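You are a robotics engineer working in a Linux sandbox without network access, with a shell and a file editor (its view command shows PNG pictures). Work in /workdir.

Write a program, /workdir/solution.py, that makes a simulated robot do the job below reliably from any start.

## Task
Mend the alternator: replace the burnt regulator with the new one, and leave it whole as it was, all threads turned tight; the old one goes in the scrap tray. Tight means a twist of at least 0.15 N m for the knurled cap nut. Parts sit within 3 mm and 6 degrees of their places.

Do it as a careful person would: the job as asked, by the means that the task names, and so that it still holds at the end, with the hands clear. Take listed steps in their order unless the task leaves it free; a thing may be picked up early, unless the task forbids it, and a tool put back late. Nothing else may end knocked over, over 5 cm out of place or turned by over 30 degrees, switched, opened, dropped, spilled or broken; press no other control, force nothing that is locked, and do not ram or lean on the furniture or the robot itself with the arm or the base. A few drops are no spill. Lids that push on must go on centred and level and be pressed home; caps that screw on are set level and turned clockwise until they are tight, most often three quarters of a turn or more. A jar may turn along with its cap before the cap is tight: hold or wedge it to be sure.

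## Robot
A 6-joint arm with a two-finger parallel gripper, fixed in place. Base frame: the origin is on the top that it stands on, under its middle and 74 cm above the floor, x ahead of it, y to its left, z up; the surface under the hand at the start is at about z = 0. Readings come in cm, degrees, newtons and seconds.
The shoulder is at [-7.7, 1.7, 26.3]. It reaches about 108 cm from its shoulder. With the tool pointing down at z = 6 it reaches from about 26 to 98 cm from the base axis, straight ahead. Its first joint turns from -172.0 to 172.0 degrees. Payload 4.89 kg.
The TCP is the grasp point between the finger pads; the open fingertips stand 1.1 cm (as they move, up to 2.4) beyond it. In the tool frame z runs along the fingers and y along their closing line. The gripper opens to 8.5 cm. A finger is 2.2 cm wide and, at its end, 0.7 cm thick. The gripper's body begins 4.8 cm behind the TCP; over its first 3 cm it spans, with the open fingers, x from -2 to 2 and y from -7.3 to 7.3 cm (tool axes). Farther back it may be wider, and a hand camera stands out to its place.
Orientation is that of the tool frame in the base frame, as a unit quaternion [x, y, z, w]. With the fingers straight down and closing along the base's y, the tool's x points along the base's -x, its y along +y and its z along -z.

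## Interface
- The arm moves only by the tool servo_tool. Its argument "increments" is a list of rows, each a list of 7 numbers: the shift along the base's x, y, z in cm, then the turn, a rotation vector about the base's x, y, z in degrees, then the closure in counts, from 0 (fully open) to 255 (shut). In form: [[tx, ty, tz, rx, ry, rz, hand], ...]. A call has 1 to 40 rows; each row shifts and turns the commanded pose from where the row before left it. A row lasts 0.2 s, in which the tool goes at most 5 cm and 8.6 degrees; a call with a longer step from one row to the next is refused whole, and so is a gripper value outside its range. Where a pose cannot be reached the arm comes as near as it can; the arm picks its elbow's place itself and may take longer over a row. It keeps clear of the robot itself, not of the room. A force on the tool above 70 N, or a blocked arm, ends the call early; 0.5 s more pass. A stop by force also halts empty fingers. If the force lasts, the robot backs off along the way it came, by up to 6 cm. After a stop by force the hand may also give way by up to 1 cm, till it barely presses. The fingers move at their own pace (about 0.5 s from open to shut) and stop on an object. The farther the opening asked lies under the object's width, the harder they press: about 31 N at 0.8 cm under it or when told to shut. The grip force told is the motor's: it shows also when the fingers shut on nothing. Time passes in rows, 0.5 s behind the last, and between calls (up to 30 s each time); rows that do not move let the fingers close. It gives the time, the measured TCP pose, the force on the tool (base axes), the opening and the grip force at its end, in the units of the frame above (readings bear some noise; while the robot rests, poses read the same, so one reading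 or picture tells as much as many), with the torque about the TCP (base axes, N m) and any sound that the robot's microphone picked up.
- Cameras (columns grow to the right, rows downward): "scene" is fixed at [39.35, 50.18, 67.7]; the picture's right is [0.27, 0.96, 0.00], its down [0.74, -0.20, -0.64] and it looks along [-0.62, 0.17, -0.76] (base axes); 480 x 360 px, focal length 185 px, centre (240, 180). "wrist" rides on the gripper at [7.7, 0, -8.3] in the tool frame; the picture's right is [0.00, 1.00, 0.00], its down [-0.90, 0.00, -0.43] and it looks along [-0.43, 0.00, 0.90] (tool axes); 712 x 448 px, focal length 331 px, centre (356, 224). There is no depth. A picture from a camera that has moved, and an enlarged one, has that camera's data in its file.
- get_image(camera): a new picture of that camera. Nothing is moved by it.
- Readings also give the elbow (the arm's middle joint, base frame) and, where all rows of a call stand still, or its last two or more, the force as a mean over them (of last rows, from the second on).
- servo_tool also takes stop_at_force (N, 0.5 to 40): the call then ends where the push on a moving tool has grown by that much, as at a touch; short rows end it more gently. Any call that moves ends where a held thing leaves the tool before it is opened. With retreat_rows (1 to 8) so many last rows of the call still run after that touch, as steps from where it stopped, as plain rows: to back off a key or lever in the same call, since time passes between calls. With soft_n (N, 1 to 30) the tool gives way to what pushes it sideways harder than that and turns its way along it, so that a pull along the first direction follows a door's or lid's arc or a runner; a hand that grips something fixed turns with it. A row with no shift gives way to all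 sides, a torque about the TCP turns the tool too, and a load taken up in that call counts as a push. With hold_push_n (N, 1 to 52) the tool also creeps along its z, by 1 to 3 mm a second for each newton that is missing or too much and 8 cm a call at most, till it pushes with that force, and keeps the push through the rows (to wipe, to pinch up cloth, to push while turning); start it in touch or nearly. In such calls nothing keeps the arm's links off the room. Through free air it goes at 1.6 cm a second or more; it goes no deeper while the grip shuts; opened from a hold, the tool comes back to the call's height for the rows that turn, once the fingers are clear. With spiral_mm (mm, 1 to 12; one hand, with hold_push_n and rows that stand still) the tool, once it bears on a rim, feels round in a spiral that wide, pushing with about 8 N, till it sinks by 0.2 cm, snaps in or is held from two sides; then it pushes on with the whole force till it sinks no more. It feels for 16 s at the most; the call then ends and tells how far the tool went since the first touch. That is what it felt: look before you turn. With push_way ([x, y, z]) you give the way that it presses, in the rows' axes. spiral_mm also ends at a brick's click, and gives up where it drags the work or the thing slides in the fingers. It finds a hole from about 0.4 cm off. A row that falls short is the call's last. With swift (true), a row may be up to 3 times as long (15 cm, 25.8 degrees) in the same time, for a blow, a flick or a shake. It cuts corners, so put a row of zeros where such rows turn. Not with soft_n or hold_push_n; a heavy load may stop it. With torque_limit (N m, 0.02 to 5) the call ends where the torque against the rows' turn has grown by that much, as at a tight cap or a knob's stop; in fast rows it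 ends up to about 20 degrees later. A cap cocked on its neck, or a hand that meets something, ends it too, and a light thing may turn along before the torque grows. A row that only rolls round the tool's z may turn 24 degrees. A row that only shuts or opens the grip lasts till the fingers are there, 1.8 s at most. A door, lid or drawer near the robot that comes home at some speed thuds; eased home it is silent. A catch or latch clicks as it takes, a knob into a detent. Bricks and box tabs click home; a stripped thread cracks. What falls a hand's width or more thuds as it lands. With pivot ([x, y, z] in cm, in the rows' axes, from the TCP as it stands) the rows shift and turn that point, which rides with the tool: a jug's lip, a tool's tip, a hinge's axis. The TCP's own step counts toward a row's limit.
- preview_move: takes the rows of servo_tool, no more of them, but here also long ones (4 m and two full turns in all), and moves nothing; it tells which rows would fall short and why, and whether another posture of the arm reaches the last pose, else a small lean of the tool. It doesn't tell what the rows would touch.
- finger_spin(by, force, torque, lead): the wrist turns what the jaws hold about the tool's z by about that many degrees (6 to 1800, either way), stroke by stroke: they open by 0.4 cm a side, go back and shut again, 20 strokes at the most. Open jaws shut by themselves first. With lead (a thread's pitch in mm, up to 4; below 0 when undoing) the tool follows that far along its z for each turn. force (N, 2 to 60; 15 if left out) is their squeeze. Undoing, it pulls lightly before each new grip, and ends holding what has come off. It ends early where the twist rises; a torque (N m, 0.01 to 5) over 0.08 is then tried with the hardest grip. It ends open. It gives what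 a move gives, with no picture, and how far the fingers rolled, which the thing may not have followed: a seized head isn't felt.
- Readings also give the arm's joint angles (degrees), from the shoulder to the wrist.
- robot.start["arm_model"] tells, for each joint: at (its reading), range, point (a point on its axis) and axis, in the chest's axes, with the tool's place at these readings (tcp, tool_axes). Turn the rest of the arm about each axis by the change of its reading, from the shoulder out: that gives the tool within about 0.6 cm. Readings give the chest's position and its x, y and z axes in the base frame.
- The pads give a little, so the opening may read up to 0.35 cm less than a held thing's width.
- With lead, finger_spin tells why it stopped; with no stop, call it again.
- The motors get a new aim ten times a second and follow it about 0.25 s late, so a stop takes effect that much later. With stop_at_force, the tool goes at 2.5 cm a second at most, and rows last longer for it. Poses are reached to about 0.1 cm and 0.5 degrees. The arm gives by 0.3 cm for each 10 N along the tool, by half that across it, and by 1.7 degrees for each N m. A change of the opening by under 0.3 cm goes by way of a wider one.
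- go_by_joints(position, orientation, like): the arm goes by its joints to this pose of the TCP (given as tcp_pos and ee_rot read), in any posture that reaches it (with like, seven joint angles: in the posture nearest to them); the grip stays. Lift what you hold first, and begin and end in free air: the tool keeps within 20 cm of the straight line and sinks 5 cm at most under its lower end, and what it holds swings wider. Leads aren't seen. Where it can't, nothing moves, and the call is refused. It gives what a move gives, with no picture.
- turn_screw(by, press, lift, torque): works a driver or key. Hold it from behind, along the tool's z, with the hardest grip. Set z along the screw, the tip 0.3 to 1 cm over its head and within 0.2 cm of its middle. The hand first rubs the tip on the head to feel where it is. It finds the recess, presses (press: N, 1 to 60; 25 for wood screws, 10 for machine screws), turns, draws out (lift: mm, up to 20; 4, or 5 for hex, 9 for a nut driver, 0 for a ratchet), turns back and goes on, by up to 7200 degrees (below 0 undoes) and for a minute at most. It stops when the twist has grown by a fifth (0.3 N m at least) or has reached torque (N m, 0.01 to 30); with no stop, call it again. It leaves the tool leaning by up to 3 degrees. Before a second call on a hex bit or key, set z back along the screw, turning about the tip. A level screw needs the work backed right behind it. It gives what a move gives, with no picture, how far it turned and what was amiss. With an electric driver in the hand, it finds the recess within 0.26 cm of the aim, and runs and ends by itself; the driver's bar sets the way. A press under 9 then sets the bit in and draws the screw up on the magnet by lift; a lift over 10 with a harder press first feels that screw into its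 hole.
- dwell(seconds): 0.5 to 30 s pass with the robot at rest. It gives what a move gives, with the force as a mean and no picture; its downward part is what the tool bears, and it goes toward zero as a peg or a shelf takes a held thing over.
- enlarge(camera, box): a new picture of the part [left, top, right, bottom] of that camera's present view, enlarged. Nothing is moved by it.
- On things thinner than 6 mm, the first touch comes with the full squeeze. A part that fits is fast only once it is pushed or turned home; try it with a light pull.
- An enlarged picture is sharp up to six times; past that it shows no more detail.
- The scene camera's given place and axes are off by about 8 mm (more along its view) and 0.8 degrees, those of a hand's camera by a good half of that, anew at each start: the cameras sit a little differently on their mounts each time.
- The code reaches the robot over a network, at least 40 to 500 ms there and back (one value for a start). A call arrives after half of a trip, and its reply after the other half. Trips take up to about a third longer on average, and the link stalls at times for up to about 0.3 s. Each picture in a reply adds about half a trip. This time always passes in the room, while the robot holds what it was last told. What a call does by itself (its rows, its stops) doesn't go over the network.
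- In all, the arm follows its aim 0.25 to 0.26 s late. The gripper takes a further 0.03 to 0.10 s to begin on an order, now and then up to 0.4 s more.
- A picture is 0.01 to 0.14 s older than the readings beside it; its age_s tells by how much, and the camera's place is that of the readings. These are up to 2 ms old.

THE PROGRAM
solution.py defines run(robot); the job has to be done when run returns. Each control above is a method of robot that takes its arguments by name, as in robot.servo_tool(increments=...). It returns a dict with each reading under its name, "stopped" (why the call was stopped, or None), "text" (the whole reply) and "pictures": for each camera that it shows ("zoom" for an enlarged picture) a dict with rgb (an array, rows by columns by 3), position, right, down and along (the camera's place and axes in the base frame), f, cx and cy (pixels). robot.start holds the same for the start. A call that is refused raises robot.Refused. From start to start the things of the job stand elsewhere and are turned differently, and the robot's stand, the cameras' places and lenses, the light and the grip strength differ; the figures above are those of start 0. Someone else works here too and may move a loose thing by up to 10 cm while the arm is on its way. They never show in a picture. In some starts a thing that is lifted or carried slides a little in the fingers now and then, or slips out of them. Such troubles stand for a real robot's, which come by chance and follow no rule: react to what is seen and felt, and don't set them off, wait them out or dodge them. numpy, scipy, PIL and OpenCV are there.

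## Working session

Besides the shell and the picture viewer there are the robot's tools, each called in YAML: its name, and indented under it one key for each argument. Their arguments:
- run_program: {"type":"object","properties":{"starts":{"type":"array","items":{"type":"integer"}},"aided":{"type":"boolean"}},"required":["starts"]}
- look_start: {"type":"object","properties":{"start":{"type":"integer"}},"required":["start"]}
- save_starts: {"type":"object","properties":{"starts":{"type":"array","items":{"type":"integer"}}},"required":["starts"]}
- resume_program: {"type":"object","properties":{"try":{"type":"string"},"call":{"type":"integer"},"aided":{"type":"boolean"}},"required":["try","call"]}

Start 0 reads:
time: 0.0
tcp_pos: [-1.97, 43.9, 43.02]
ee_rot: [0.0, 1.0, 0.0, 0.0]
wrist_force: [-0.2, 0.4, 0.6]
ft_torque: [0.01, 0.03, 0.0]
gripper_width: 8.5
grip_force: 0.1
joint angles: [82.8, -9.0, 0.0, 100.5, 91.6, 90.0, 82.8]
elbow: [4.48, -6.35, 68.63]
chest position: [0.0, -0.0, 26.3]
chest axes: [[1.0, -0.0002, 0.0], [0.0002, 1.0, 0.0], [0.0, 0.0, 1.0]]
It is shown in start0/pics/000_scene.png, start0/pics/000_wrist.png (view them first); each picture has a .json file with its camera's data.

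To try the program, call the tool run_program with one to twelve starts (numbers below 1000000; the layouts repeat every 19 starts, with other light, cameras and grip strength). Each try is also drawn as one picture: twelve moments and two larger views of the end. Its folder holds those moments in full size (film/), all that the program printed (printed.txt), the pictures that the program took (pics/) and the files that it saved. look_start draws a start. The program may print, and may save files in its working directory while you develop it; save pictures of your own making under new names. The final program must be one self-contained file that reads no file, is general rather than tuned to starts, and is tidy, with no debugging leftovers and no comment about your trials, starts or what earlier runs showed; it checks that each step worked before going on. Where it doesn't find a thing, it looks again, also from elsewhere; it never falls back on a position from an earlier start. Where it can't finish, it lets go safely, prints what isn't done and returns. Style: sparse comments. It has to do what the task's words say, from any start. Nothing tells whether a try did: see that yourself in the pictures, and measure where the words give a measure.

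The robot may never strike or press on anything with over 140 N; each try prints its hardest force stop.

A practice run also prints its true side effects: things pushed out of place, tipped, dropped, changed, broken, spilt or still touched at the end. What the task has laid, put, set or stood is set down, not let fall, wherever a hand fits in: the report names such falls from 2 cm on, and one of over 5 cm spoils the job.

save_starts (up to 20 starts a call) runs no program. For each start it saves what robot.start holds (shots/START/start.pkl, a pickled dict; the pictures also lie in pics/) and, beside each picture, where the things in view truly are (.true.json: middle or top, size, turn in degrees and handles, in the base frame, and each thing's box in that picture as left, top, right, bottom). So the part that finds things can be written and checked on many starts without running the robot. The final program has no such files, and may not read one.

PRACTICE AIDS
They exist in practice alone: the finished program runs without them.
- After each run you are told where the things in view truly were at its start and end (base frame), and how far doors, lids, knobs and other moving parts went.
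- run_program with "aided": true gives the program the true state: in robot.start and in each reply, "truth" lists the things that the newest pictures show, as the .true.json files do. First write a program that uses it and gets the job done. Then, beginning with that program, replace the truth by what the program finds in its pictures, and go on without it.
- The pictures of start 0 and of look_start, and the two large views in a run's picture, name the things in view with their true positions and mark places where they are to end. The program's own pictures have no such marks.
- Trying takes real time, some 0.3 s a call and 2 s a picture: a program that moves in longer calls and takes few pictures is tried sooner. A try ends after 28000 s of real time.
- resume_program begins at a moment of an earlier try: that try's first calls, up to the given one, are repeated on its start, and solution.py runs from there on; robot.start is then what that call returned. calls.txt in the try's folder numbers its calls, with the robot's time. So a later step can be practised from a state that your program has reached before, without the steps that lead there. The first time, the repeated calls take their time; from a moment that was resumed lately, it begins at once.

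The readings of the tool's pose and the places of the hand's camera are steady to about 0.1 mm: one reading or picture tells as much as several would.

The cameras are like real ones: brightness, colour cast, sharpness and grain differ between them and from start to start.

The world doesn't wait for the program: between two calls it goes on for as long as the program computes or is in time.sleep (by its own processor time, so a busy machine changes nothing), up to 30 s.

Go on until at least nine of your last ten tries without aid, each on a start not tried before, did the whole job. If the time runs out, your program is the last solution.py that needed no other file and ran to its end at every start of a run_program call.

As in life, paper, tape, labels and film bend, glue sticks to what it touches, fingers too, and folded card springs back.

```bash
cd /workdir; ls -laR . | head -50; cat start0/pics/*.json; nproc; free -g
```

```text
.:
total 16
drwxr-xr-x  4 agent agent 4096 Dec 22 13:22 .
drwxr-xr-x 22 root  root  4096 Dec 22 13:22 ..
drwxr-xr-x  2 agent agent 4096 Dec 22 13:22 pics
drwxr-xr-x  3 agent agent 4096 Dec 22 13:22 start0

./pics:
total 8
drwxr-xr-x 2 agent agent 4096 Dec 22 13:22 .
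drwxr-xr-x 4 agent agent 4096 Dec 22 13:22 ..

./start0:
total 12
drwxr-xr-x 3 agent agent 4096 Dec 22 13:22 .
drwxr-xr-x 4 agent agent 4096 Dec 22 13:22 ..
drwxr-xr-x 2 agent agent 4096 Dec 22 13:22 pics

./start0/pics:
total 620
drwxr-xr-x 2 agent agent   4096 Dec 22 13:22 .
drwxr-xr-x 3 agent agent   4096 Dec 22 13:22 ..
-rw-r--r-- 1 agent agent    193 Jan  1  1970 000_scene.json
-rw-r--r-- 1 agent agent 230454 Jan  1  1970 000_scene.png
-rw-r--r-- 1 agent agent    192 Jan  1  1970 000_wrist.json
-rw-r--r-- 1 agent agent 382192 Jan  1  1970 000_wrist.png
{"position": [39.35, 50.18, 67.7], "right": [0.2676, 0.9635, 0.0], "down": [0.7365, -0.2046, -0.6448], "along": [-0.6212, 0.1725, -0.7644], "f": 184.9, "cx": 240.0, "cy": 180.0, "age_s": 0.084}{"position": [-9.75, 43.89, 51.34], "right": [-0.0009, 1.0, 0.0001], "down": [0.9026, 0.0008, 0.4303], "along": [0.4303, 0.0004, -0.9026], "f": 331.4, "cx": 356.0, "cy": 224.0, "age_s": 0.089}2
               total        used        free      shared  buff/cache   available
Mem:               3           0           3           0           0           3
Swap:              0           0           0
```

View /workdir/start0/pics/000_scene.png

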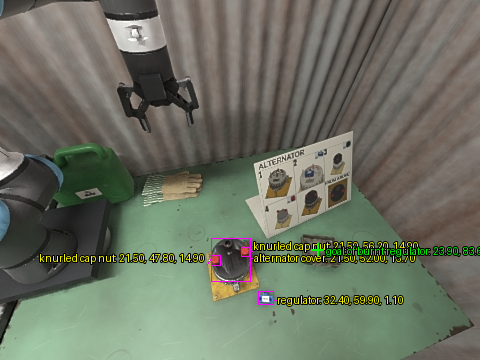

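View /workdir/start0/pics/000_wrist.png

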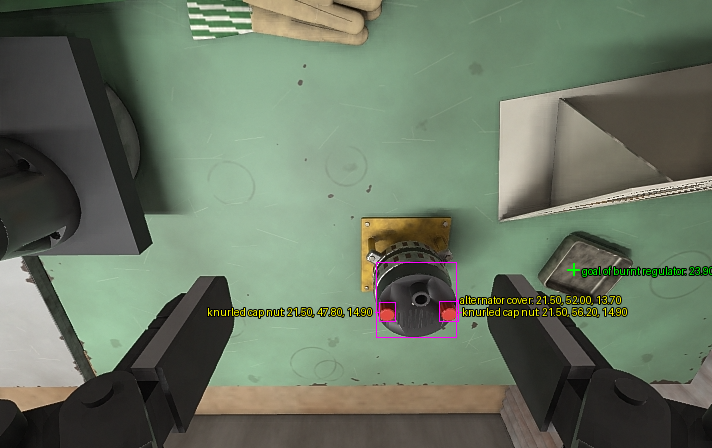

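save_starts:
  starts: [0,1,2,3,4,5,6,7,8,9,10,11,12,13,14,15,16,17,18]

```text
shots/0: start.pkl, pics/000_scene.true.json, pics/000_wrist.true.json
shots/1: start.pkl, pics/000_scene.true.json, pics/000_wrist.true.json
shots/2: start.pkl, pics/000_scene.true.json, pics/000_wrist.true.json
shots/3: start.pkl, pics/000_scene.true.json, pics/000_wrist.true.json
shots/4: start.pkl, pics/000_scene.true.json, pics/000_wrist.true.json
shots/5: start.pkl, pics/000_scene.true.json, pics/000_wrist.true.json
shots/6: start.pkl, pics/000_scene.true.json, pics/000_wrist.true.json
shots/7: start.pkl, pics/000_scene.true.json, pics/000_wrist.true.json
shots/8: start.pkl, pics/000_scene.true.json, pics/000_wrist.true.json
shots/9: start.pkl, pics/000_scene.true.json, pics/000_wrist.true.json
shots/10: start.pkl, pics/000_scene.true.json, pics/000_wrist.true.json
shots/11: start.pkl, pics/000_scene.true.json, pics/000_wrist.true.json
shots/12: start.pkl, pics/000_scene.true.json, pics/000_wrist.true.json
shots/13: start.pkl, pics/000_scene.true.json, pics/000_wrist.true.json
shots/14: start.pkl, pics/000_scene.true.json, pics/000_wrist.true.json
shots/15: start.pkl, pics/000_scene.true.json, pics/000_wrist.true.json
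shots/16: start.pkl, pics/000_scene.true.json, pics/000_wrist.true.json
shots/17: start.pkl, pics/000_scene.true.json, pics/000_wrist.true.json
shots/18: start.pkl, pics/000_scene.true.json, pics/000_wrist.true.json
```

```bash
cd /workdir; ls -R . | head -80; python3 -c "import cv2, numpy, scipy; print(cv2.__version__, numpy.__version__, scipy.__version__)"; python3 --version; pip list 2>/dev/null
```

```text
.:
pics
shots
start0

./pics:

./shots:
0
1
10
11
12
13
14
15
16
17
18
2
3
4
5
6
7
8
9

./shots/0:
pics
start.pkl

./shots/0/pics:
000_scene.json
000_scene.png
000_scene.true.json
000_wrist.json
000_wrist.png
000_wrist.true.json

./shots/1:
pics
start.pkl

./shots/1/pics:
000_scene.json
000_scene.png
000_scene.true.json
000_wrist.json
000_wrist.png
000_wrist.true.json

./shots/10:
pics
start.pkl

./shots/10/pics:
000_scene.json
000_scene.png
000_scene.true.json
000_wrist.json
000_wrist.png
000_wrist.true.json

./shots/11:
pics
start.pkl

./shots/11/pics:
000_scene.json
000_scene.png
000_scene.true.json
000_wrist.json
000_wrist.png
000_wrist.true.json

./shots/12:
pics
start.pkl

4.12.0 2.3.5 1.16.1
Python 3.13.15
```

```bash
cd /workdir; cat shots/0/pics/*.true.json; echo; python3 -c "
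import pickle
d=pickle.load(open('shots/0/start.pkl','rb'))
for k,v in d.items():
    if k!='pictures': print(k,':',v)
print({k:(v if k!='rgb' else v.shape) for k,v in d['pictures']['wrist'].items()})
import json
for s in range(19):
    d=pickle.load(open(f'shots/{s}/start.pkl','rb'))
    print(s,d['tcp_pos'],d['ee_rot'],d['pictures']['scene']['position'],d['pictures']['scene']['f'],d['pictures']['wrist']['f'],d['pictures']['wrist']['position'])
    for c in ('scene','wrist'):
        print('   ',c,open(f'shots/{s}/pics/000_{c}.true.json').read().replace('\n','').replace('  ','')[:900])
"
```

```text
{"time_s": 0.0, "things": [{"name": "regulator", "centre": [32.4, 59.9, 1.1], "size": [4.4, 2.4, 2.2], "yaw": 71.0, "tilt": 0, "foot_top_z": [0.0, 2.2], "box": [258, 291, 273, 304]}, {"name": "alternator cover", "centre": [21.5, 52.0, 13.7], "size": [11.0, 11.0, 5.3], "yaw": 90.0, "tilt": 0, "foot_top_z": [11.0, 16.3], "box": [211, 238, 250, 281]}, {"name": "knurled cap nut", "centre": [21.5, 47.8, 14.9], "size": [2.2, 2.2, 1.6], "yaw": 90.0, "tilt": 0, "foot_top_z": [14.1, 15.7], "box": [211, 255, 220, 265]}, {"name": "knurled cap nut", "centre": [21.5, 56.2, 14.9], "size": [2.2, 2.2, 1.6], "yaw": 90.0, "tilt": 0, "foot_top_z": [14.1, 15.7], "box": [241, 247, 249, 256]}, {"name": "alt scrap", "top": [23.9, 83.6, 0.4], "size": [11.4, 9.4], "yaw": 69.0}]}{"time_s": 0.0, "things": [{"name": "regulator", "centre": [32.4, 59.9, 1.1], "size": [4.4, 2.4, 2.2], "yaw": 71.0, "tilt": 0, "foot_top_z": [0.0, 2.2]}, {"name": "alternator cover", "centre": [21.5, 52.0, 13.7], "size": [11.0, 11.0, 5.3], "yaw": 90.0, "tilt": 0, "foot_top_z": [11.0, 16.3], "box": [376, 262, 456, 337]}, {"name": "knurled cap nut", "centre": [21.5, 47.8, 14.9], "size": [2.2, 2.2, 1.6], "yaw": 90.0, "tilt": 0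, "foot_top_z": [14.1, 15.7], "box": [379, 302, 395, 321]}, {"name": "knurled cap nut", "centre": [21.5, 56.2, 14.9], "size": [2.2, 2.2, 1.6], "yaw": 90.0, "tilt": 0, "foot_top_z": [14.1, 15.7], "box": [439, 301, 458, 321]}, {"name": "alt scrap", "top": [23.9, 83.6, 0.4], "size": [11.4, 9.4], "yaw": 69.0}]}
stopped : None
text : time: 0.0
tcp_pos: [-1.97, 43.9, 43.02]
ee_rot: [0.0, 1.0, 0.0, 0.0]
wrist_force: [-0.2, 0.4, 0.6]
ft_torque: [0.01, 0.03, 0.0]
gripper_width: 8.5
grip_force: 0.1
joint angles: [82.8, -9.0, 0.0, 100.5, 91.6, 90.0, 82.8]
elbow: [4.48, -6.35, 68.63]
chest position: [0.0, -0.0, 26.3]
chest axes: [[1.0, -0.0002, 0.0], [0.0002, 1.0, 0.0], [0.0, 0.0, 1.0]]
time : 0.0
tcp_pos : [-1.97, 43.9, 43.02]
ee_rot : [0.0, 1.0, 0.0, 0.0]
wrist_force : [-0.2, 0.4, 0.6]
ft_torque : [0.01, 0.03, 0.0]
gripper_width : 8.5
grip_force : 0.1
joint angles : [82.8, -9.0, 0.0, 100.5, 91.6, 90.0, 82.8]
elbow : [4.48, -6.35, 68.63]
chest position : [0.0, -0.0, 26.3]
chest axes : [[1.0, -0.0002, 0.0], [0.0002, 1.0, 0.0], [0.0, 0.0, 1.0]]
arm_model : {'at': [82.84, -8.97, 0.0, 100.54, 91.59, 90.02, 82.84], 'range': [[-170.0, 170.0], [-95.0, 112.0], [0.0, 0.0], [2.0, 164.0], [-66.0, 273.0], [-170.0, 170.0], [-175.0, 175.0]], 'point': [[6.0, 0.0, 0.0], [-7.69, 1.72, 0.0], [-7.69, 1.72, 0.0], [4.48, -6.49, 41.98], [9.36, 32.39, 40.91], [-3.24, 33.98, 40.91], [-1.99, 43.9, 30.91]], 'axis': [[0.0, 0.0, 1.0], [-0.9922, 0.1246, 0.0], [0.0, 0.0, 0.0], [-0.9922, 0.1246, 0.0], [0.9922, -0.1246, 0.0], [-0.1246, -0.9922, -0.0003], [0.0004, 0.0003, -1.0]], 'slides': [False, False, False, False, False, False, False], 'tcp': [-1.98, 43.9, 16.71], 'tool_axes': [[-1.0, 0.0, -0.0004], [0.0, 1.0, 0.0003], [0.0004, 0.0003, -1.0]]}
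{'position': array([-9.75, 43.89, 51.34]), 'right': array([-9.e-04,  1.e+00,  1.e-04]), 'down': array([9.026e-01, 8.000e-04, 4.303e-01]), 'along': array([ 4.303e-01,  4.000e-04, -9.026e-01]), 'f': 331.4, 'cx': 356.0, 'cy': 224.0, 'age_s': 0.089, 'rgb': (448, 712, 3)}
0 [-1.97, 43.9, 43.02] [0.0, 1.0, 0.0, 0.0] [39.35 50.18 67.7 ] 184.9 331.4 [-9.75 43.89 51.34]
    scene {"time_s": 0.0, "things": [{"name": "regulator", "centre": [32.4, 59.9, 1.1], "size": [4.4, 2.4, 2.2], "yaw": 71.0, "tilt": 0, "foot_top_z": [0.0, 2.2], "box": [258, 291, 273, 304]}, {"name": "alternator cover", "centre": [21.5, 52.0, 13.7], "size": [11.0, 11.0, 5.3], "yaw": 90.0, "tilt": 0, "foot_top_z": [11.0, 16.3], "box": [211, 238, 250, 281]}, {"name": "knurled cap nut", "centre": [21.5, 47.8, 14.9], "size": [2.2, 2.2, 1.6], "yaw": 90.0, "tilt": 0, "foot_top_z": [14.1, 15.7], "box": [211, 255, 220, 265]}, {"name": "knurled cap nut", "centre": [21.5, 56.2, 14.9], "size": [2.2, 2.2, 1.6], "yaw": 90.0, "tilt": 0, "foot_top_z": [14.1, 15.7], "box": [241, 247, 249, 256]}, {"name": "alt scrap", "top": [23.9, 83.6, 0.4], "size": [11.4, 9.4], "yaw": 69.0}]}
    wrist {"time_s": 0.0, "things": [{"name": "regulator", "centre": [32.4, 59.9, 1.1], "size": [4.4, 2.4, 2.2], "yaw": 71.0, "tilt": 0, "foot_top_z": [0.0, 2.2]}, {"name": "alternator cover", "centre": [21.5, 52.0, 13.7], "size": [11.0, 11.0, 5.3], "yaw": 90.0, "tilt": 0, "foot_top_z": [11.0, 16.3], "box": [376, 262, 456, 337]}, {"name": "knurled cap nut", "centre": [21.5, 47.8, 14.9], "size": [2.2, 2.2, 1.6], "yaw": 90.0, "tilt": 0, "foot_top_z": [14.1, 15.7], "box": [379, 302, 395, 321]}, {"name": "knurled cap nut", "centre": [21.5, 56.2, 14.9], "size": [2.2, 2.2, 1.6], "yaw": 90.0, "tilt": 0, "foot_top_z": [14.1, 15.7], "box": [439, 301, 458, 321]},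 {"name": "alt scrap", "top": [23.9, 83.6, 0.4], "size": [11.4, 9.4], "yaw": 69.0}]}
1 [45.77, -4.27, 38.94] [-0.001, 1.0, -0.001, 0.001] [22.51 49.55 83.71] 236.2 331.4 [38.14 -4.23 47.26]
    scene {"time_s": 0.0, "things": [{"name": "regulator", "centre": [45.2, 34.3, 1.1], "size": [4.4, 2.4, 2.2], "yaw": 27.0, "tilt": 0, "foot_top_z": [0.0, 2.2], "box": [224, 266, 238, 278]}, {"name": "alternator cover", "centre": [37.8, 21.6, 13.7], "size": [11.0, 11.0, 5.3], "yaw": 45.0, "tilt": 0, "foot_top_z": [11.0, 16.3], "box": [258, 233, 294, 270]}, {"name": "knurled cap nut", "centre": [34.9, 18.6, 14.9], "size": [2.2, 2.2, 1.6], "yaw": 45.0, "tilt": 0, "foot_top_z": [14.1, 15.7], "box": [287, 245, 294, 253]}, {"name": "knurled cap nut", "centre": [40.8, 24.5, 14.9], "size": [2.2, 2.2, 1.6], "yaw": 45.0, "tilt": 0, "foot_top_z": [14.1, 15.7], "box": [259, 243, 267, 251]}, {"name": "alt scrap", "top": [67.1, 33.1, 0.4], "size": [11.4, 9.4], "yaw": 55.0}]}
    wrist {"time_s": 0.0, "things": [{"name": "regulator", "centre": [45.2, 34.3, 1.1], "size": [4.4, 2.4, 2.2], "yaw": 27.0, "tilt": 0, "foot_top_z": [0.0, 2.2], "box": [622, 118, 657, 146]}, {"name": "alternator cover", "centre": [37.8, 21.6, 13.7], "size": [11.0, 11.0, 5.3], "yaw": 45.0, "tilt": 0, "foot_top_z": [11.0, 16.3], "box": [559, 0, 712, 126]}, {"name": "knurled cap nut", "centre": [34.9, 18.6, 14.9], "size": [2.2, 2.2, 1.6], "yaw": 45.0, "tilt": 0, "foot_top_z": [14.1, 15.7], "box": [607, 4, 649, 38]}, {"name": "knurled cap nut", "centre": [40.8, 24.5, 14.9], "size": [2.2, 2.2, 1.6], "yaw": 45.0, "tilt": 0, "foot_top_z": [14.1, 15.7], "box": [649, 85, 689, 113]}, {"name": "alt scrap", "top": [67.1, 33.1, 0.4], "size": [11.4, 9.4], "yaw": 55.0}]}
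2 [7.31, 54.46, 36.82] [0.0, 1.0, 0.0, 0.0] [39.67 65.12 83.51] 205.5 331.4 [-0.45 54.51 45.15]
    scene {"time_s": 0.0, "things": [{"name": "regulator", "centre": [8.4, 68.4, 1.1], "size": [4.4, 2.4, 2.2], "yaw": 48.0, "tilt": 0, "foot_top_z": [0.0, 2.2], "box": [214, 171, 225, 180]}, {"name": "alternator cover", "centre": [16.5, 52.0, 13.7], "size": [11.0, 11.0, 5.3], "yaw": 90.0, "tilt": 0, "foot_top_z": [11.0, 16.3], "box": [161, 184, 196, 218]}, {"name": "knurled cap nut", "centre": [16.5, 47.8, 14.9], "size": [2.2, 2.2, 1.6], "yaw": 90.0, "tilt": 0, "foot_top_z": [14.1, 15.7], "box": [160, 200, 168, 207]}, {"name": "knurled cap nut", "centre": [16.5, 56.2, 14.9], "size": [2.2, 2.2, 1.6], "yaw": 90.0, "tilt": 0, "foot_top_z": [14.1, 15.7], "box": [185, 191, 193, 198]}, {"name": "alt scrap", "top": [20.0, 75.8, 0.4], "size": [11.4, 9.4], "yaw": 157.0}, {"name": "scrap tray", "centre": [20.0, 75.8, 1.4], "size": [12.0, 10.0, 2.8], "yaw": 157.0, "tilt": 0, "foot_top_z": [0.0, 2.8], "box":
    wrist {"time_s": 0.0, "things": [{"name": "regulator", "centre": [8.4, 68.4, 1.1], "size": [4.4, 2.4, 2.2], "yaw": 48.0, "tilt": 0, "foot_top_z": [0.0, 2.2], "box": [439, 128, 475, 162]}, {"name": "alternator cover", "centre": [16.5, 52.0, 13.7], "size": [11.0, 11.0, 5.3], "yaw": 90.0, "tilt": 0, "foot_top_z": [11.0, 16.3], "box": [278, 188, 382, 289]}, {"name": "knurled cap nut", "centre": [16.5, 47.8, 14.9], "size": [2.2, 2.2, 1.6], "yaw": 90.0, "tilt": 0, "foot_top_z": [14.1, 15.7], "box": [277, 238, 301, 263]}, {"name": "knurled cap nut", "centre": [16.5, 56.2, 14.9], "size": [2.2, 2.2, 1.6], "yaw": 90.0, "tilt": 0, "foot_top_z": [14.1, 15.7], "box": [360, 237, 381, 262]}, {"name": "alt scrap", "top": [20.0, 75.8, 0.4], "size": [11.4, 9.4], "yaw": 157.0}, {"name": "scrap tray",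 "centre": [20.0, 75.8, 1.4], "size": [12.0, 10.0, 2.8], "yaw": 157.0, "tilt": 0, "foot_top_z": [0.0, 2.8], "box":
3 [17.56, 40.42, 37.0] [0.0, 1.0, 0.0, 0.0] [39.43 65.09 67.62] 179.1 331.4 [ 9.93 40.44 45.32]
    scene {"time_s": 0.0, "things": [{"name": "regulator", "centre": [13.2, 61.4, 1.1], "size": [4.4, 2.4, 2.2], "yaw": 52.0, "tilt": 0, "foot_top_z": [0.0, 2.2], "box": [214, 213, 227, 224]}, {"name": "alternator cover", "centre": [16.5, 47.0, 13.7], "size": [11.0, 11.0, 5.3], "yaw": 90.0, "tilt": 0, "foot_top_z": [11.0, 16.3], "box": [152, 203, 191, 241]}, {"name": "knurled cap nut", "centre": [16.5, 42.8, 14.9], "size": [2.2, 2.2, 1.6], "yaw": 90.0, "tilt": 0, "foot_top_z": [14.1, 15.7], "box": [150, 216, 160, 225]}, {"name": "knurled cap nut", "centre": [16.5, 51.2, 14.9], "size": [2.2, 2.2, 1.6], "yaw": 90.0, "tilt": 0, "foot_top_z": [14.1, 15.7], "box": [180, 212, 188, 221]}, {"name": "alt scrap", "top": [27.4, 73.1, 0.4], "size": [11.4, 9.4], "yaw": 59.0}]}
    wrist {"time_s": 0.0, "things": [{"name": "regulator", "centre": [13.2, 61.4, 1.1], "size": [4.4, 2.4, 2.2], "yaw": 52.0, "tilt": 0, "foot_top_z": [0.0, 2.2], "box": [502, 78, 542, 113]}, {"name": "alternator cover", "centre": [16.5, 47.0, 13.7], "size": [11.0, 11.0, 5.3], "yaw": 90.0, "tilt": 0, "foot_top_z": [11.0, 16.3], "box": [363, 75, 483, 197]}, {"name": "knurled cap nut", "centre": [16.5, 42.8, 14.9], "size": [2.2, 2.2, 1.6], "yaw": 90.0, "tilt": 0, "foot_top_z": [14.1, 15.7], "box": [365, 129, 391, 157]}, {"name": "knurled cap nut", "centre": [16.5, 51.2, 14.9], "size": [2.2, 2.2, 1.6], "yaw": 90.0, "tilt": 0, "foot_top_z": [14.1, 15.7], "box": [457, 130, 486, 158]}, {"name": "alt scrap", "top": [27.4, 73.1, 0.4], "size": [11.4, 9.4], "yaw": 59.0}]}
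4 [30.86, -38.23, 41.06] [0.0, 1.0, 0.0, 0.0] [  5.15 -50.03  83.46] 247.5 331.4 [ 23.14 -38.29  49.39]
    scene {"time_s": 0.0, "things": [{"name": "regulator", "centre": [26.7, -65.2, 1.1], "size": [4.4, 2.4, 2.2], "yaw": -154.0, "tilt": 0, "foot_top_z": [0.0, 2.2], "box": [268, 141, 280, 155]}, {"name": "alternator cover", "centre": [23.5, -52.0, 13.7], "size": [11.0, 11.0, 5.3], "yaw": -90.0, "tilt": 0, "foot_top_z": [11.0, 16.3], "box": [219, 136, 256, 174]}, {"name": "knurled cap nut", "centre": [23.5, -47.8, 14.9], "size": [2.2, 2.2, 1.6], "yaw": -90.0, "tilt": 0, "foot_top_z": [14.1, 15.7], "box": [219, 151, 227, 160]}, {"name": "knurled cap nut", "centre": [23.5, -56.2, 14.9], "size": [2.2, 2.2, 1.6], "yaw": -90.0, "tilt": 0, "foot_top_z": [14.1, 15.7], "box": [248, 146, 256, 155]}, {"name": "alt scrap", "top": [13.6, -81.2, 0.4], "size": [11.4, 9.4], "yaw": -78.0}]}
    wrist {"time_s": 0.0, "things": [{"name": "regulator", "centre": [26.7, -65.2, 1.1], "size": [4.4, 2.4, 2.2], "yaw": -154.0, "tilt": 0, "foot_top_z": [0.0, 2.2], "box": [140, 73, 178, 111]}, {"name": "alternator cover", "centre": [23.5, -52.0, 13.7], "size": [11.0, 11.0, 5.3], "yaw": -90.0, "tilt": 0, "foot_top_z": [11.0, 16.3], "box": [156, 0, 281, 128]}, {"name": "knurled cap nut", "centre": [23.5, -47.8, 14.9], "size": [2.2, 2.2, 1.6], "yaw": -90.0, "tilt": 0, "foot_top_z": [14.1, 15.7], "box": [243, 55, 272, 81]}, {"name": "knurled cap nut", "centre": [23.5, -56.2, 14.9], "size": [2.2, 2.2, 1.6], "yaw": -90.0, "tilt": 0, "foot_top_z": [14.1, 15.7], "box": [151, 55, 183, 82]}, {"name": "alt scrap", "top": [13.6, -81.2, 0.4], "size": [11.4, 9.4], "yaw": -78.0}]}
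5 [-15.2, 53.95, 39.57] [0.0, 1.0, 0.0, 0.0] [ 4.86 64.96 83.47] 194.5 331.4 [-22.87  54.    47.87]
    scene {"time_s": 0.0, "things": [{"name": "regulator", "centre": [35.2, 74.8, 1.1], "size": [4.4, 2.4, 2.2], "yaw": -155.0, "tilt": 0, "foot_top_z": [0.0, 2.2], "box": [241, 280, 250, 294]}, {"name": "alternator cover", "centre": [21.5, 52.0, 13.7], "size": [11.0, 11.0, 5.3], "yaw": 90.0, "tilt": 0, "foot_top_z": [11.0, 16.3], "box": [176, 227, 210, 261]}, {"name": "knurled cap nut", "centre": [21.5, 47.8, 14.9], "size": [2.2, 2.2, 1.6], "yaw": 90.0, "tilt": 0, "foot_top_z": [14.1, 15.7], "box": [176, 237, 183, 245]}, {"name": "knurled cap nut", "centre": [21.5, 56.2, 14.9], "size": [2.2, 2.2, 1.6], "yaw": 90.0, "tilt": 0, "foot_top_z": [14.1, 15.7], "box": [200, 244, 207, 251]}, {"name": "alt scrap", "top": [23.6, 77.2, 0.4], "size": [11.4, 9.4], "yaw": 74.0}, {"name": "work gloves", "centre": [-19.4, 36.2, 1.3], "size": [27.0, 16.1, 2.6], "yaw": 82.0, "tilt": 0, "foot_top_z": [0.0, 2.6], "bo
    wrist {"time_s": 0.0, "things": [{"name": "regulator", "centre": [35.2, 74.8, 1.1], "size": [4.4, 2.4, 2.2], "yaw": -155.0, "tilt": 0, "foot_top_z": [0.0, 2.2], "box": [441, 371, 461, 395]}, {"name": "alternator cover", "centre": [21.5, 52.0, 13.7], "size": [11.0, 11.0, 5.3], "yaw": 90.0, "tilt": 0, "foot_top_z": [11.0, 16.3], "box": [298, 352, 371, 419]}, {"name": "knurled cap nut", "centre": [21.5, 47.8, 14.9], "size": [2.2, 2.2, 1.6], "yaw": 90.0, "tilt": 0, "foot_top_z": [14.1, 15.7], "box": [298, 390, 314, 409]}, {"name": "knurled cap nut", "centre": [21.5, 56.2, 14.9], "size": [2.2, 2.2, 1.6], "yaw": 90.0, "tilt": 0, "foot_top_z": [14.1, 15.7], "box": [355, 390, 370, 409]}, {"name": "alt scrap", "top": [23.6, 77.2, 0.4], "size": [11.4, 9.4], "yaw": 74.0}, {"name": "work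 gloves", "centre": [-19.4, 36.2, 1.3], "size": [27.0, 16.1, 2.6], "yaw": 82.0, "tilt": 0, "foot_top_z": [0.0, 2.6], "bo
6 [46.78, -10.96, 43.01] [0.0, 1.0, 0.0, 0.0] [ 22.48 -64.41  83.79] 233.9 331.4 [ 38.99 -10.96  51.31]
    scene {"time_s": 0.0, "things": [{"name": "regulator", "centre": [50.1, -27.5, 1.1], "size": [4.4, 2.4, 2.2], "yaw": -144.0, "tilt": 0, "foot_top_z": [0.0, 2.2], "box": [228, 247, 237, 260]}, {"name": "alternator cover", "centre": [37.0, -21.5, 13.7], "size": [11.0, 11.0, 5.3], "yaw": 0.0, "tilt": 0, "foot_top_z": [11.0, 16.3], "box": [174, 231, 207, 264]}, {"name": "knurled cap nut", "centre": [32.8, -21.5, 14.9], "size": [2.2, 2.2, 1.6], "yaw": 0.0, "tilt": 0, "foot_top_z": [14.1, 15.7], "box": [175, 246, 182, 254]}, {"name": "knurled cap nut", "centre": [41.2, -21.5, 14.9], "size": [2.2, 2.2, 1.6], "yaw": 0.0, "tilt": 0, "foot_top_z": [14.1, 15.7], "box": [197, 232, 204, 240]}, {"name": "alt scrap", "top": [56.6, -15.8, 0.4], "size": [11.4, 9.4], "yaw": -33.0}, {"name": "leaflet", "centre": [59.5, 12.6, 13.3], "size": [42.0, 19.3, 26.5], "yaw": 6.0, "tilt": 0, "foot_top_z": [0.0, 26.5], "bo
    wrist {"time_s": 0.0, "things": [{"name": "regulator", "centre": [50.1, -27.5, 1.1], "size": [4.4, 2.4, 2.2], "yaw": -144.0, "tilt": 0, "foot_top_z": [0.0, 2.2], "box": [233, 123, 264, 155]}, {"name": "alternator cover", "centre": [37.0, -21.5, 13.7], "size": [11.0, 11.0, 5.3], "yaw": 0.0, "tilt": 0, "foot_top_z": [11.0, 16.3], "box": [193, 0, 310, 94]}, {"name": "knurled cap nut", "centre": [32.8, -21.5, 14.9], "size": [2.2, 2.2, 1.6], "yaw": 0.0, "tilt": 0, "foot_top_z": [14.1, 15.7]}, {"name": "knurled cap nut", "centre": [41.2, -21.5, 14.9], "size": [2.2, 2.2, 1.6], "yaw": 0.0, "tilt": 0, "foot_top_z": [14.1, 15.7], "box": [241, 69, 266, 93]}, {"name":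 "alt scrap", "top": [56.6, -15.8, 0.4], "size": [11.4, 9.4], "yaw": -33.0}, {"name": "leaflet", "centre": [59.5, 12.6, 13.3], "size": [42.0, 19.3, 26.5], "yaw": 6.0, "tilt": 0, "foot_top_z": [0.0, 26.5], "box": [441, 42, 712, 380]}, {"name":
< truncated lines 48-59 >
...], "box": [390, 240, 408, 259]}, {"name": "alt scrap", "top": [24.3, 69.6, 0.4], "size": [11.4, 9.4], "yaw": 82.0}]}
11 [53.96, -33.02, 36.96] [0.0, 1.0, 0.0, 0.0] [ 39.9  -64.46  67.62] 198.1 331.4 [ 46.22 -33.    45.3 ]
    scene {"time_s": 0.0, "things": [{"name": "regulator", "centre": [53.2, -21.5, 1.1], "size": [4.4, 2.4, 2.2], "yaw": -81.0, "tilt": 0, "foot_top_z": [0.0, 2.2], "box": [290, 178, 300, 191]}, {"name": "alternator cover", "centre": [37.0, -21.5, 13.7], "size": [11.0, 11.0, 5.3], "yaw": 0.0, "tilt": 0, "foot_top_z": [11.0, 16.3], "box": [239, 143, 272, 175]}, {"name": "knurled cap nut", "centre": [32.8, -21.5, 14.9], "size": [2.2, 2.2, 1.6], "yaw": 0.0, "tilt": 0, "foot_top_z": [14.1, 15.7], "box": [240, 150, 246, 157]}, {"name": "knurled cap nut", "centre": [41.2, -21.5, 14.9], "size": [2.2, 2.2, 1.6], "yaw": 0.0, "tilt": 0, "foot_top_z": [14.1, 15.7], "box": [264, 153, 271, 161]}, {"name": "alt scrap", "top": [68.1, -20.3, 0.4], "size": [11.4, 9.4], "yaw": -17.0}, {"name": "scrap tray", "centre": [68.1, -20.3, 1.4], "size": [12.0, 10.0, 2.8], "yaw": -17.0, "tilt": 0, "foot_top_z": [0.0, 2.8], "
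    wrist {"time_s": 0.0, "things": [{"name": "regulator", "centre": [53.2, -21.5, 1.1], "size": [4.4, 2.4, 2.2], "yaw": -81.0, "tilt": 0, "foot_top_z": [0.0, 2.2], "box": [426, 108, 465, 137]}, {"name": "alternator cover", "centre": [37.0, -21.5, 13.7], "size": [11.0, 11.0, 5.3], "yaw": 0.0, "tilt": 0, "foot_top_z": [11.0, 16.3], "box": [457, 0, 526, 11]}, {"name": "knurled cap nut", "centre": [32.8, -21.5, 14.9], "size": [2.2, 2.2, 1.6], "yaw": 0.0, "tilt": 0, "foot_top_z": [14.1, 15.7]}, {"name": "knurled cap nut", "centre": [41.2, -21.5, 14.9], "size": [2.2, 2.2, 1.6], "yaw": 0.0, "tilt": 0, "foot_top_z": [14.1, 15.7]}, {"name": "alt scrap", "top": [68.1, -20.3, 0.4], "size": [11.4, 9.4], "yaw": -17.0}, {"name": "scrap tray", "centre": [68.1, -20.3, 1.4], "size": [12.0, 10.0, 2.8], "yaw": -17.0, "tilt": 0, "foot_top_z": [0.0, 2.8], "box": [397, 179, 493, 271]}]}
12 [27.08, 58.04, 37.31] [0.0, 1.0, 0.0, 0.0] [ 40.23 -48.99  68.32] 189.7 331.4 [19.4  58.1  45.63]
    scene {"time_s": 0.0, "things": [{"name": "regulator", "centre": [53.5, 29.3, 1.1], "size": [4.4, 2.4, 2.2], "yaw": -73.0, "tilt": 0, "foot_top_z": [0.0, 2.2], "box": [228, 284, 236, 295]}, {"name": "alternator cover", "centre": [41.4, 18.0, 13.7], "size": [11.0, 11.0, 5.3], "yaw": 45.0, "tilt": 0, "foot_top_z": [11.0, 16.3], "box": [192, 276, 221, 304]}, {"name": "knurled cap nut", "centre": [38.4, 15.1, 14.9], "size": [2.2, 2.2, 1.6], "yaw": 45.0, "tilt": 0, "foot_top_z": [14.1, 15.7], "box": [196, 286, 202, 294]}, {"name": "knurled cap nut", "centre": [44.3, 21.0, 14.9], "size": [2.2, 2.2, 1.6], "yaw": 45.0, "tilt": 0, "foot_top_z": [14.1, 15.7], "box": [211, 274, 216, 281]}, {"name": "alt scrap", "top": [68.3, 37.0, 0.4], "size": [11.4, 9.4], "yaw": 83.0}, {"name": "leaflet", "centre": [43.1, 63.3, 13.3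], "size": [42.0, 19.3, 26.5], "yaw": 36.0, "tilt": 0, "foot_top_z": [0.0, 26.5], "box":
    wrist {"time_s": 0.0, "things": [{"name": "regulator", "centre": [53.5, 29.3, 1.1], "size": [4.4, 2.4, 2.2], "yaw": -73.0, "tilt": 0, "foot_top_z": [0.0, 2.2], "box": [164, 282, 199, 305]}, {"name": "alternator cover", "centre": [41.4, 18.0, 13.7], "size": [11.0, 11.0, 5.3], "yaw": 45.0, "tilt": 0, "foot_top_z": [11.0, 16.3], "box": [0, 223, 76, 317]}, {"name": "knurled cap nut", "centre": [38.4, 15.1, 14.9], "size": [2.2, 2.2, 1.6], "yaw": 45.0, "tilt": 0, "foot_top_z": [14.1, 15.7]}, {"name": "knurled cap nut", "centre": [44.3, 21.0, 14.9], "size": [2.2, 2.2, 1.6], "yaw": 45.0, "tilt": 0, "foot_top_z": [14.1, 15.7], "box": [18, 293, 50, 317]}, {"name": "alt scrap", "top": [68.3, 37.0, 0.4], "size": [11.4, 9.4], "yaw": 83.0}, {"name": "leaflet", "centre": [43.1, 63.3, 13.3], "size": [42.0, 19.3, 26.5], "yaw": 36.0, "tilt": 0, "foot_top_z": [0.0, 26.5], "box": [249, 71, 563, 448]}]}
13 [46.61, 37.12, 35.77] [0.0, 1.0, 0.0, 0.0] [ 5.35 64.65 83.58] 195.9 331.4 [38.9  37.03 44.12]
    scene {"time_s": 0.0, "things": [{"name": "regulator", "centre": [23.6, 56.6, 1.1], "size": [4.4, 2.4, 2.2], "yaw": -57.0, "tilt": 0, "foot_top_z": [0.0, 2.2], "box": [217, 227, 225, 239]}, {"name": "alternator cover", "centre": [11.5, 47.0, 13.7], "size": [11.0, 11.0, 5.3], "yaw": 90.0, "tilt": 0, "foot_top_z": [11.0, 16.3], "box": [246, 215, 277, 247]}, {"name": "knurled cap nut", "centre": [11.5, 42.8, 14.9], "size": [2.2, 2.2, 1.6], "yaw": 90.0, "tilt": 0, "foot_top_z": [14.1, 15.7], "box": [266, 217, 273, 224]}, {"name": "knurled cap nut", "centre": [11.5, 51.2, 14.9], "size": [2.2, 2.2, 1.6], "yaw": 90.0, "tilt": 0, "foot_top_z": [14.1, 15.7], "box": [250, 234, 257, 241]}, {"name": "alt scrap",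 "top": [9.4, 70.6, 0.4], "size": [11.4, 9.4], "yaw": 109.0}]}
    wrist {"time_s": 0.0, "things": [{"name": "regulator", "centre": [23.6, 56.6, 1.1], "size": [4.4, 2.4, 2.2], "yaw": -57.0, "tilt": 0, "foot_top_z": [0.0, 2.2]}, {"name": "alternator cover", "centre": [11.5, 47.0, 13.7], "size": [11.0, 11.0, 5.3], "yaw": 90.0, "tilt": 0, "foot_top_z": [11.0, 16.3]}, {"name": "knurled cap nut", "centre": [11.5, 42.8, 14.9], "size": [2.2, 2.2, 1.6], "yaw": 90.0, "tilt": 0, "foot_top_z": [14.1, 15.7]}, {"name": "knurled cap nut", "centre": [11.5, 51.2, 14.9], "size": [2.2, 2.2, 1.6], "yaw": 90.0, "tilt": 0, "foot_top_z": [14.1, 15.7]}, {"name": "alt scrap", "top": [9.4, 70.6, 0.4], "size": [11.4, 9.4], "yaw": 109.0}]}
14 [63.55, -3.45, 43.23] [0.0, 1.0, 0.0, 0.0] [  5.45 -64.48  83.7 ] 193.0 331.4 [55.95 -3.53 51.42]
    scene {"time_s": 0.0, "things": [{"name": "regulator", "centre": [61.7, -36.5, 1.1], "size": [4.4, 2.4, 2.2], "yaw": -156.0, "tilt": 0, "foot_top_z": [0.0, 2.2], "box": [283, 193, 290, 202]}, {"name": "alternator cover", "centre": [37.0, -21.5, 13.7], "size": [11.0, 11.0, 5.3], "yaw": 0.0, "tilt": 0, "foot_top_z": [11.0, 16.3], "box": [218, 182, 242, 205]}, {"name": "alt scrap", "top": [60.3, -13.7, 0.4], "size": [11.4, 9.4], "yaw": -4.0}, {"name": "leaflet", "centre": [60.0, 10.3, 13.3], "size": [42.0, 19.3, 26.5], "yaw": 1.0, "tilt": 0, "foot_top_z": [0.0, 26.5], "box": [185, 102, 261, 181]}, {"name": "scrap tray", "centre": [60.3, -13.7, 1.4], "size": [12.0, 10.0, 2.8], "yaw": -4.0, "tilt": 0, "foot_top_z": [0.0, 2.8], "box": [241, 164, 267, 185]}]}
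    wrist {"time_s": 0.0, "things": [{"name": "regulator", "centre": [61.7, -36.5, 1.1], "size": [4.4, 2.4, 2.2], "yaw": -156.0, "tilt": 0, "foot_top_z": [0.0, 2.2], "box": [119, 99, 155, 133]}, {"name": "alternator cover", "centre": [37.0, -21.5, 13.7], "size": [11.0, 11.0, 5.3], "yaw": 0.0, "tilt": 0, "foot_top_z": [11.0, 16.3]}, {"name": "alt scrap", "top": [60.3, -13.7, 0.4], "size": [11.4, 9.4], "yaw": -4.0}, {"name": "leaflet", "centre": [60.0, 10.3, 13.3], "size": [42.0, 19.3, 26.5], "yaw": 1.0, "tilt": 0, "foot_top_z": [0.0, 26.5], "box": [383, 0, 648, 341]}, {"name": "scrap tray", "centre": [60.3, -13.7, 1.4], "size": [12.0, 10.0, 2.8], "yaw": -4.0, "tilt": 0, "foot_top_z": [0.0, 2.8], "box": [248, 58, 323, 151]}]}
15 [19.49, 47.75, 40.2] [0.0, 1.0, 0.0, 0.0] [ 4.98 64.71 83.5 ] 235.5 331.4 [11.85 47.84 48.51]
    scene {"time_s": 0.0, "things": [{"name": "regulator", "centre": [19.1, 61.1, 1.1], "size": [4.4, 2.4, 2.2], "yaw": -20.0, "tilt": 0, "foot_top_z": [0.0, 2.2], "box": [190, 233, 205, 244]}, {"name": "alternator cover", "centre": [11.5, 47.0, 13.7], "size": [11.0, 11.0, 5.3], "yaw": 90.0, "tilt": 0, "foot_top_z": [11.0, 16.3], "box": [196, 169, 232, 206]}, {"name": "knurled cap nut", "centre": [11.5, 42.8, 14.9], "size": [2.2, 2.2, 1.6], "yaw": 90.0, "tilt": 0, "foot_top_z": [14.1, 15.7], "box": [209, 168, 217, 176]}, {"name": "knurled cap nut", "centre": [11.5, 51.2, 14.9], "size": [2.2, 2.2, 1.6], "yaw": 90.0, "tilt": 0, "foot_top_z": [14.1, 15.7], "box": [210, 196, 218, 204]}, {"name": "alt scrap", "top": [8.0, 65.3, 0.4], "size": [11.4, 9.4], "yaw": 64.0}, {"name": "scrap tray", "centre": [8.0, 65.3, 1.4], "size": [12.0, 10.0, 2.8], "yaw": 64.0, "tilt": 0, "foot_top_z": [0.0, 2.8], "box": [
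    wrist {"time_s": 0.0, "things": [{"name": "regulator", "centre": [19.1, 61.1, 1.1], "size": [4.4, 2.4, 2.2], "yaw": -20.0, "tilt": 0, "foot_top_z": [0.0, 2.2], "box": [434, 109, 464, 145]}, {"name": "alternator cover", "centre": [11.5, 47.0, 13.7], "size": [11.0, 11.0, 5.3], "yaw": 90.0, "tilt": 0, "foot_top_z": [11.0, 16.3], "box": [287, 0, 404, 128]}, {"name": "knurled cap nut", "centre": [11.5, 42.8, 14.9], "size": [2.2, 2.2, 1.6], "yaw": 90.0, "tilt": 0, "foot_top_z": [14.1, 15.7], "box": [286, 55, 312, 81]}, {"name": "knurled cap nut", "centre": [11.5, 51.2, 14.9], "size": [2.2, 2.2, 1.6], "yaw": 90.0, "tilt": 0, "foot_top_z": [14.1, 15.7], "box": [379, 55, 404, 81]}, {"name": "alt scrap", "top": [8.0, 65.3, 0.4], "size": [11.4, 9.4], "yaw": 64.0}, {"name": "scrap tray", "centre": [8.0, 65.3, 1.4], "size": [12.0, 10.0, 2.8], "yaw": 64.0, "tilt": 0, "foot_top_z": [0.0, 2.8], "box": [434, 0
16 [46.67, -25.68, 44.21] [0.0, 1.0, 0.0, 0.0] [  5.46 -64.77  83.59] 182.7 331.4 [ 38.96 -25.72  52.54]
    scene {"time_s": 0.0, "things": [{"name": "regulator", "centre": [18.0, -63.8, 1.1], "size": [4.4, 2.4, 2.2], "yaw": -141.0, "tilt": 0, "foot_top_z": [0.0, 2.2], "box": [246, 246, 254, 258]}, {"name": "alternator cover", "centre": [23.5, -52.0, 13.7], "size": [11.0, 11.0, 5.3], "yaw": -90.0, "tilt": 0, "foot_top_z": [11.0, 16.3], "box": [216, 206, 244, 235]}, {"name": "knurled cap nut", "centre": [23.5, -56.2, 14.9], "size": [2.2, 2.2, 1.6], "yaw": -90.0, "tilt": 0, "foot_top_z": [14.1, 15.7], "box": [237, 220, 242, 227]}, {"name": "alt scrap", "top": [7.7, -73.2, 0.4], "size": [11.4, 9.4], "yaw": -79.0}, {"name": "jerry can", "centre": [67.0, -6.0, 13.5], "size": [24.0, 12.5, 26.9], "yaw": -86.0, "tilt": 0, "foot_top_z": [0.0, 26.9], "handles": [[67.3, -9.8, 25.7]], "box":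 [167, 93, 219, 144]}]}
    wrist {"time_s": 0.0, "things": [{"name": "regulator", "centre": [18.0, -63.8, 1.1], "size": [4.4, 2.4, 2.2], "yaw": -141.0, "tilt": 0, "foot_top_z": [0.0, 2.2]}, {"name": "alternator cover", "centre": [23.5, -52.0, 13.7], "size": [11.0, 11.0, 5.3], "yaw": -90.0, "tilt": 0, "foot_top_z": [11.0, 16.3]}, {"name": "knurled cap nut", "centre": [23.5, -56.2, 14.9], "size": [2.2, 2.2, 1.6], "yaw": -90.0, "tilt": 0, "foot_top_z": [14.1, 15.7]}, {"name": "alt scrap", "top": [7.7, -73.2, 0.4], "size": [11.4, 9.4], "yaw": -79.0}, {"name": "jerry can", "centre": [67.0, -6.0, 13.5], "size": [24.0, 12.5, 26.9], "yaw": -86.0, "tilt": 0, "foot_top_z": [0.0, 26.9], "handles": [[67.3, -9.8, 25.7]], "box": [402, 210, 624, 371]}]}
17 [18.21, 55.78, 38.62] [0.0, 1.0, 0.0, 0.0] [39.07 65.61 67.37] 160.9 331.4 [10.49 55.81 46.91]
    scene {"time_s": 0.0, "things": [{"name": "regulator", "centre": [30.8, 60.5, 1.1], "size": [4.4, 2.4, 2.2], "yaw": -30.0, "tilt": 0, "foot_top_z": [0.0, 2.2], "box": [209, 309, 219, 327]}, {"name": "alternator cover", "centre": [16.5, 52.0, 13.7], "size": [11.0, 11.0, 5.3], "yaw": 90.0, "tilt": 0, "foot_top_z": [11.0, 16.3], "box": [141, 263, 182, 307]}, {"name": "knurled cap nut", "centre": [16.5, 47.8, 14.9], "size": [2.2, 2.2, 1.6], "yaw": 90.0, "tilt": 0, "foot_top_z": [14.1, 15.7], "box": [140, 286, 150, 296]}, {"name": "knurled cap nut", "centre": [16.5, 56.2, 14.9], "size": [2.2, 2.2, 1.6], "yaw": 90.0, "tilt": 0, "foot_top_z": [14.1, 15.7], "box": [170, 268, 178, 278]}, {"name": "alt scrap", "top": [16.2, 76.2, 0.4], "size": [11.4, 9.4], "yaw": 6.0}, {"name": "scrap tray", "centre": [16.2, 76.2, 1.4], "size": [12.0, 10.0, 2.8], "yaw": 6.0, "tilt": 0, "foot_top_z": [0.0, 2.8], "box": [
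    wrist {"time_s": 0.0, "things": [{"name": "regulator", "centre": [30.8, 60.5, 1.1], "size": [4.4, 2.4, 2.2], "yaw": -30.0, "tilt": 0, "foot_top_z": [0.0, 2.2], "box": [371, 199, 397, 232]}, {"name": "alternator cover", "centre": [16.5, 52.0, 13.7], "size": [11.0, 11.0, 5.3], "yaw": 90.0, "tilt": 0, "foot_top_z": [11.0, 16.3], "box": [259, 79, 370, 193]}, {"name": "knurled cap nut", "centre": [16.5, 47.8, 14.9], "size": [2.2, 2.2, 1.6], "yaw": 90.0, "tilt": 0, "foot_top_z": [14.1, 15.7], "box": [257, 130, 283, 156]}, {"name": "knurled cap nut", "centre": [16.5, 56.2, 14.9], "size": [2.2, 2.2, 1.6], "yaw": 90.0, "tilt": 0, "foot_top_z": [14.1, 15.7], "box": [346, 130, 369, 155]}, {"name": "alt scrap", "top": [16.2, 76.2, 0.4], "size": [11.4, 9.4], "yaw": 6.0}, {"name": "scrap tray", "centre": [16.2, 76.2, 1.4], "size": [12.0, 10.0, 2.8], "yaw": 6.0, "tilt": 0, "foot_top_z": [0.0, 2.8], "box": [4
18 [-0.01, 57.62, 37.15] [0.0, 1.0, 0.0, 0.0] [39.43 65.21 67.65] 226.9 331.4 [-7.63 57.64 45.47]
    scene {"time_s": 0.0, "things": [{"name": "regulator", "centre": [24.3, 70.3, 1.1], "size": [4.4, 2.4, 2.2], "yaw": -46.0, "tilt": 0, "foot_top_z": [0.0, 2.2], "box": [233, 262, 246, 280]}, {"name": "alternator cover", "centre": [16.5, 47.0, 13.7], "size": [11.0, 11.0, 5.3], "yaw": 90.0, "tilt": 0, "foot_top_z": [11.0, 16.3], "box": [112, 239, 163, 289]}, {"name": "knurled cap nut", "centre": [16.5, 42.8, 14.9], "size": [2.2, 2.2, 1.6], "yaw": 90.0, "tilt": 0, "foot_top_z": [14.1, 15.7], "box": [110, 261, 122, 272]}, {"name": "knurled cap nut", "centre": [16.5, 51.2, 14.9], "size": [2.2, 2.2, 1.6], "yaw": 90.0, "tilt": 0, "foot_top_z": [14.1, 15.7], "box": [147, 248, 159, 260]}, {"name": "alt scrap", "top": [11.8, 64.7, 0.4], "size": [11.4, 9.4], "yaw": -127.0}, {"name": "leaflet",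 "centre": [-13.0, 77.2, 13.3], "size": [42.0, 19.3, 26.5], "yaw": 88.0, "tilt": 0, "foot_top_z": [0.0, 26.5], "bo
    wrist {"time_s": 0.0, "things": [{"name": "regulator", "centre": [24.3, 70.3, 1.1], "size": [4.4, 2.4, 2.2], "yaw": -46.0, "tilt": 0, "foot_top_z": [0.0, 2.2], "box": [419, 270, 449, 298]}, {"name": "alternator cover", "centre": [16.5, 47.0, 13.7], "size": [11.0, 11.0, 5.3], "yaw": 90.0, "tilt": 0, "foot_top_z": [11.0, 16.3], "box": [218, 241, 316, 331]}, {"name": "knurled cap nut", "centre": [16.5, 42.8, 14.9], "size": [2.2, 2.2, 1.6], "yaw": 90.0, "tilt": 0, "foot_top_z": [14.1, 15.7], "box": [221, 288, 239, 300]}, {"name": "knurled cap nut", "centre": [16.5, 51.2, 14.9], "size": [2.2, 2.2, 1.6], "yaw": 90.0, "tilt": 0, "foot_top_z": [14.1, 15.7], "box": [290, 288, 311, 312]}, {"name": "alt scrap", "top": [11.8, 64.7, 0.4], "size": [11.4, 9.4], "yaw": -127.0}, {"name": "leaflet", "centre": [-13.0, 77.2, 13.3], "size": [42.0, 19.3, 26.5], "yaw": 88.0, "tilt": 0, "foot_top_z": [0.0, 26.5], "bo
```

```bash
cd /workdir; mkdir -p tmp; cat > mont.py <<'E'
import sys,cv2,numpy as np
def mont(files,out,cols=4,w=None,labels=None):
    ims=[cv2.imread(f) if isinstance(f,str) else f for f in files]
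    if w: ims=[cv2.resize(i,(w,int(i.shape[0]*w/i.shape[1])),interpolation=cv2.INTER_AREA if w<i.shape[1] else cv2.INTER_CUBIC) for i in ims]
    H=max(i.shape[0] for i in ims);W=max(i.shape[1] for i in ims)
    rows=(len(ims)+cols-1)//cols
    M=np.zeros((rows*H,cols*W,3),np.uint8)
    for k,i in enumerate(ims):
        i=i.copy()
        l=labels[k] if labels else (files[k][-32:] if isinstance(files[k],str) else str(k))
        cv2.putText(i,str(l),(3,12),0,0.4,(0,255,255),1)
        M[k//cols*H:k//cols*H+i.shape[0],k%cols*W:k%cols*W+i.shape[1]]=i
    cv2.imwrite(out,M)
if __name__=='__main__':
    mont(sys.argv[4:],sys.argv[1],int(sys.argv[2]),int(sys.argv[3]) or None)
E
python3 mont.py tmp/sc.png 4 0 $(for s in $(seq 0 18); do echo shots/$s/pics/000_scene.png; done)
python3 mont.py tmp/wr.png 4 480 $(for s in $(seq 0 18); do echo shots/$s/pics/000_wrist.png; done)
```

```text
(no output)
```

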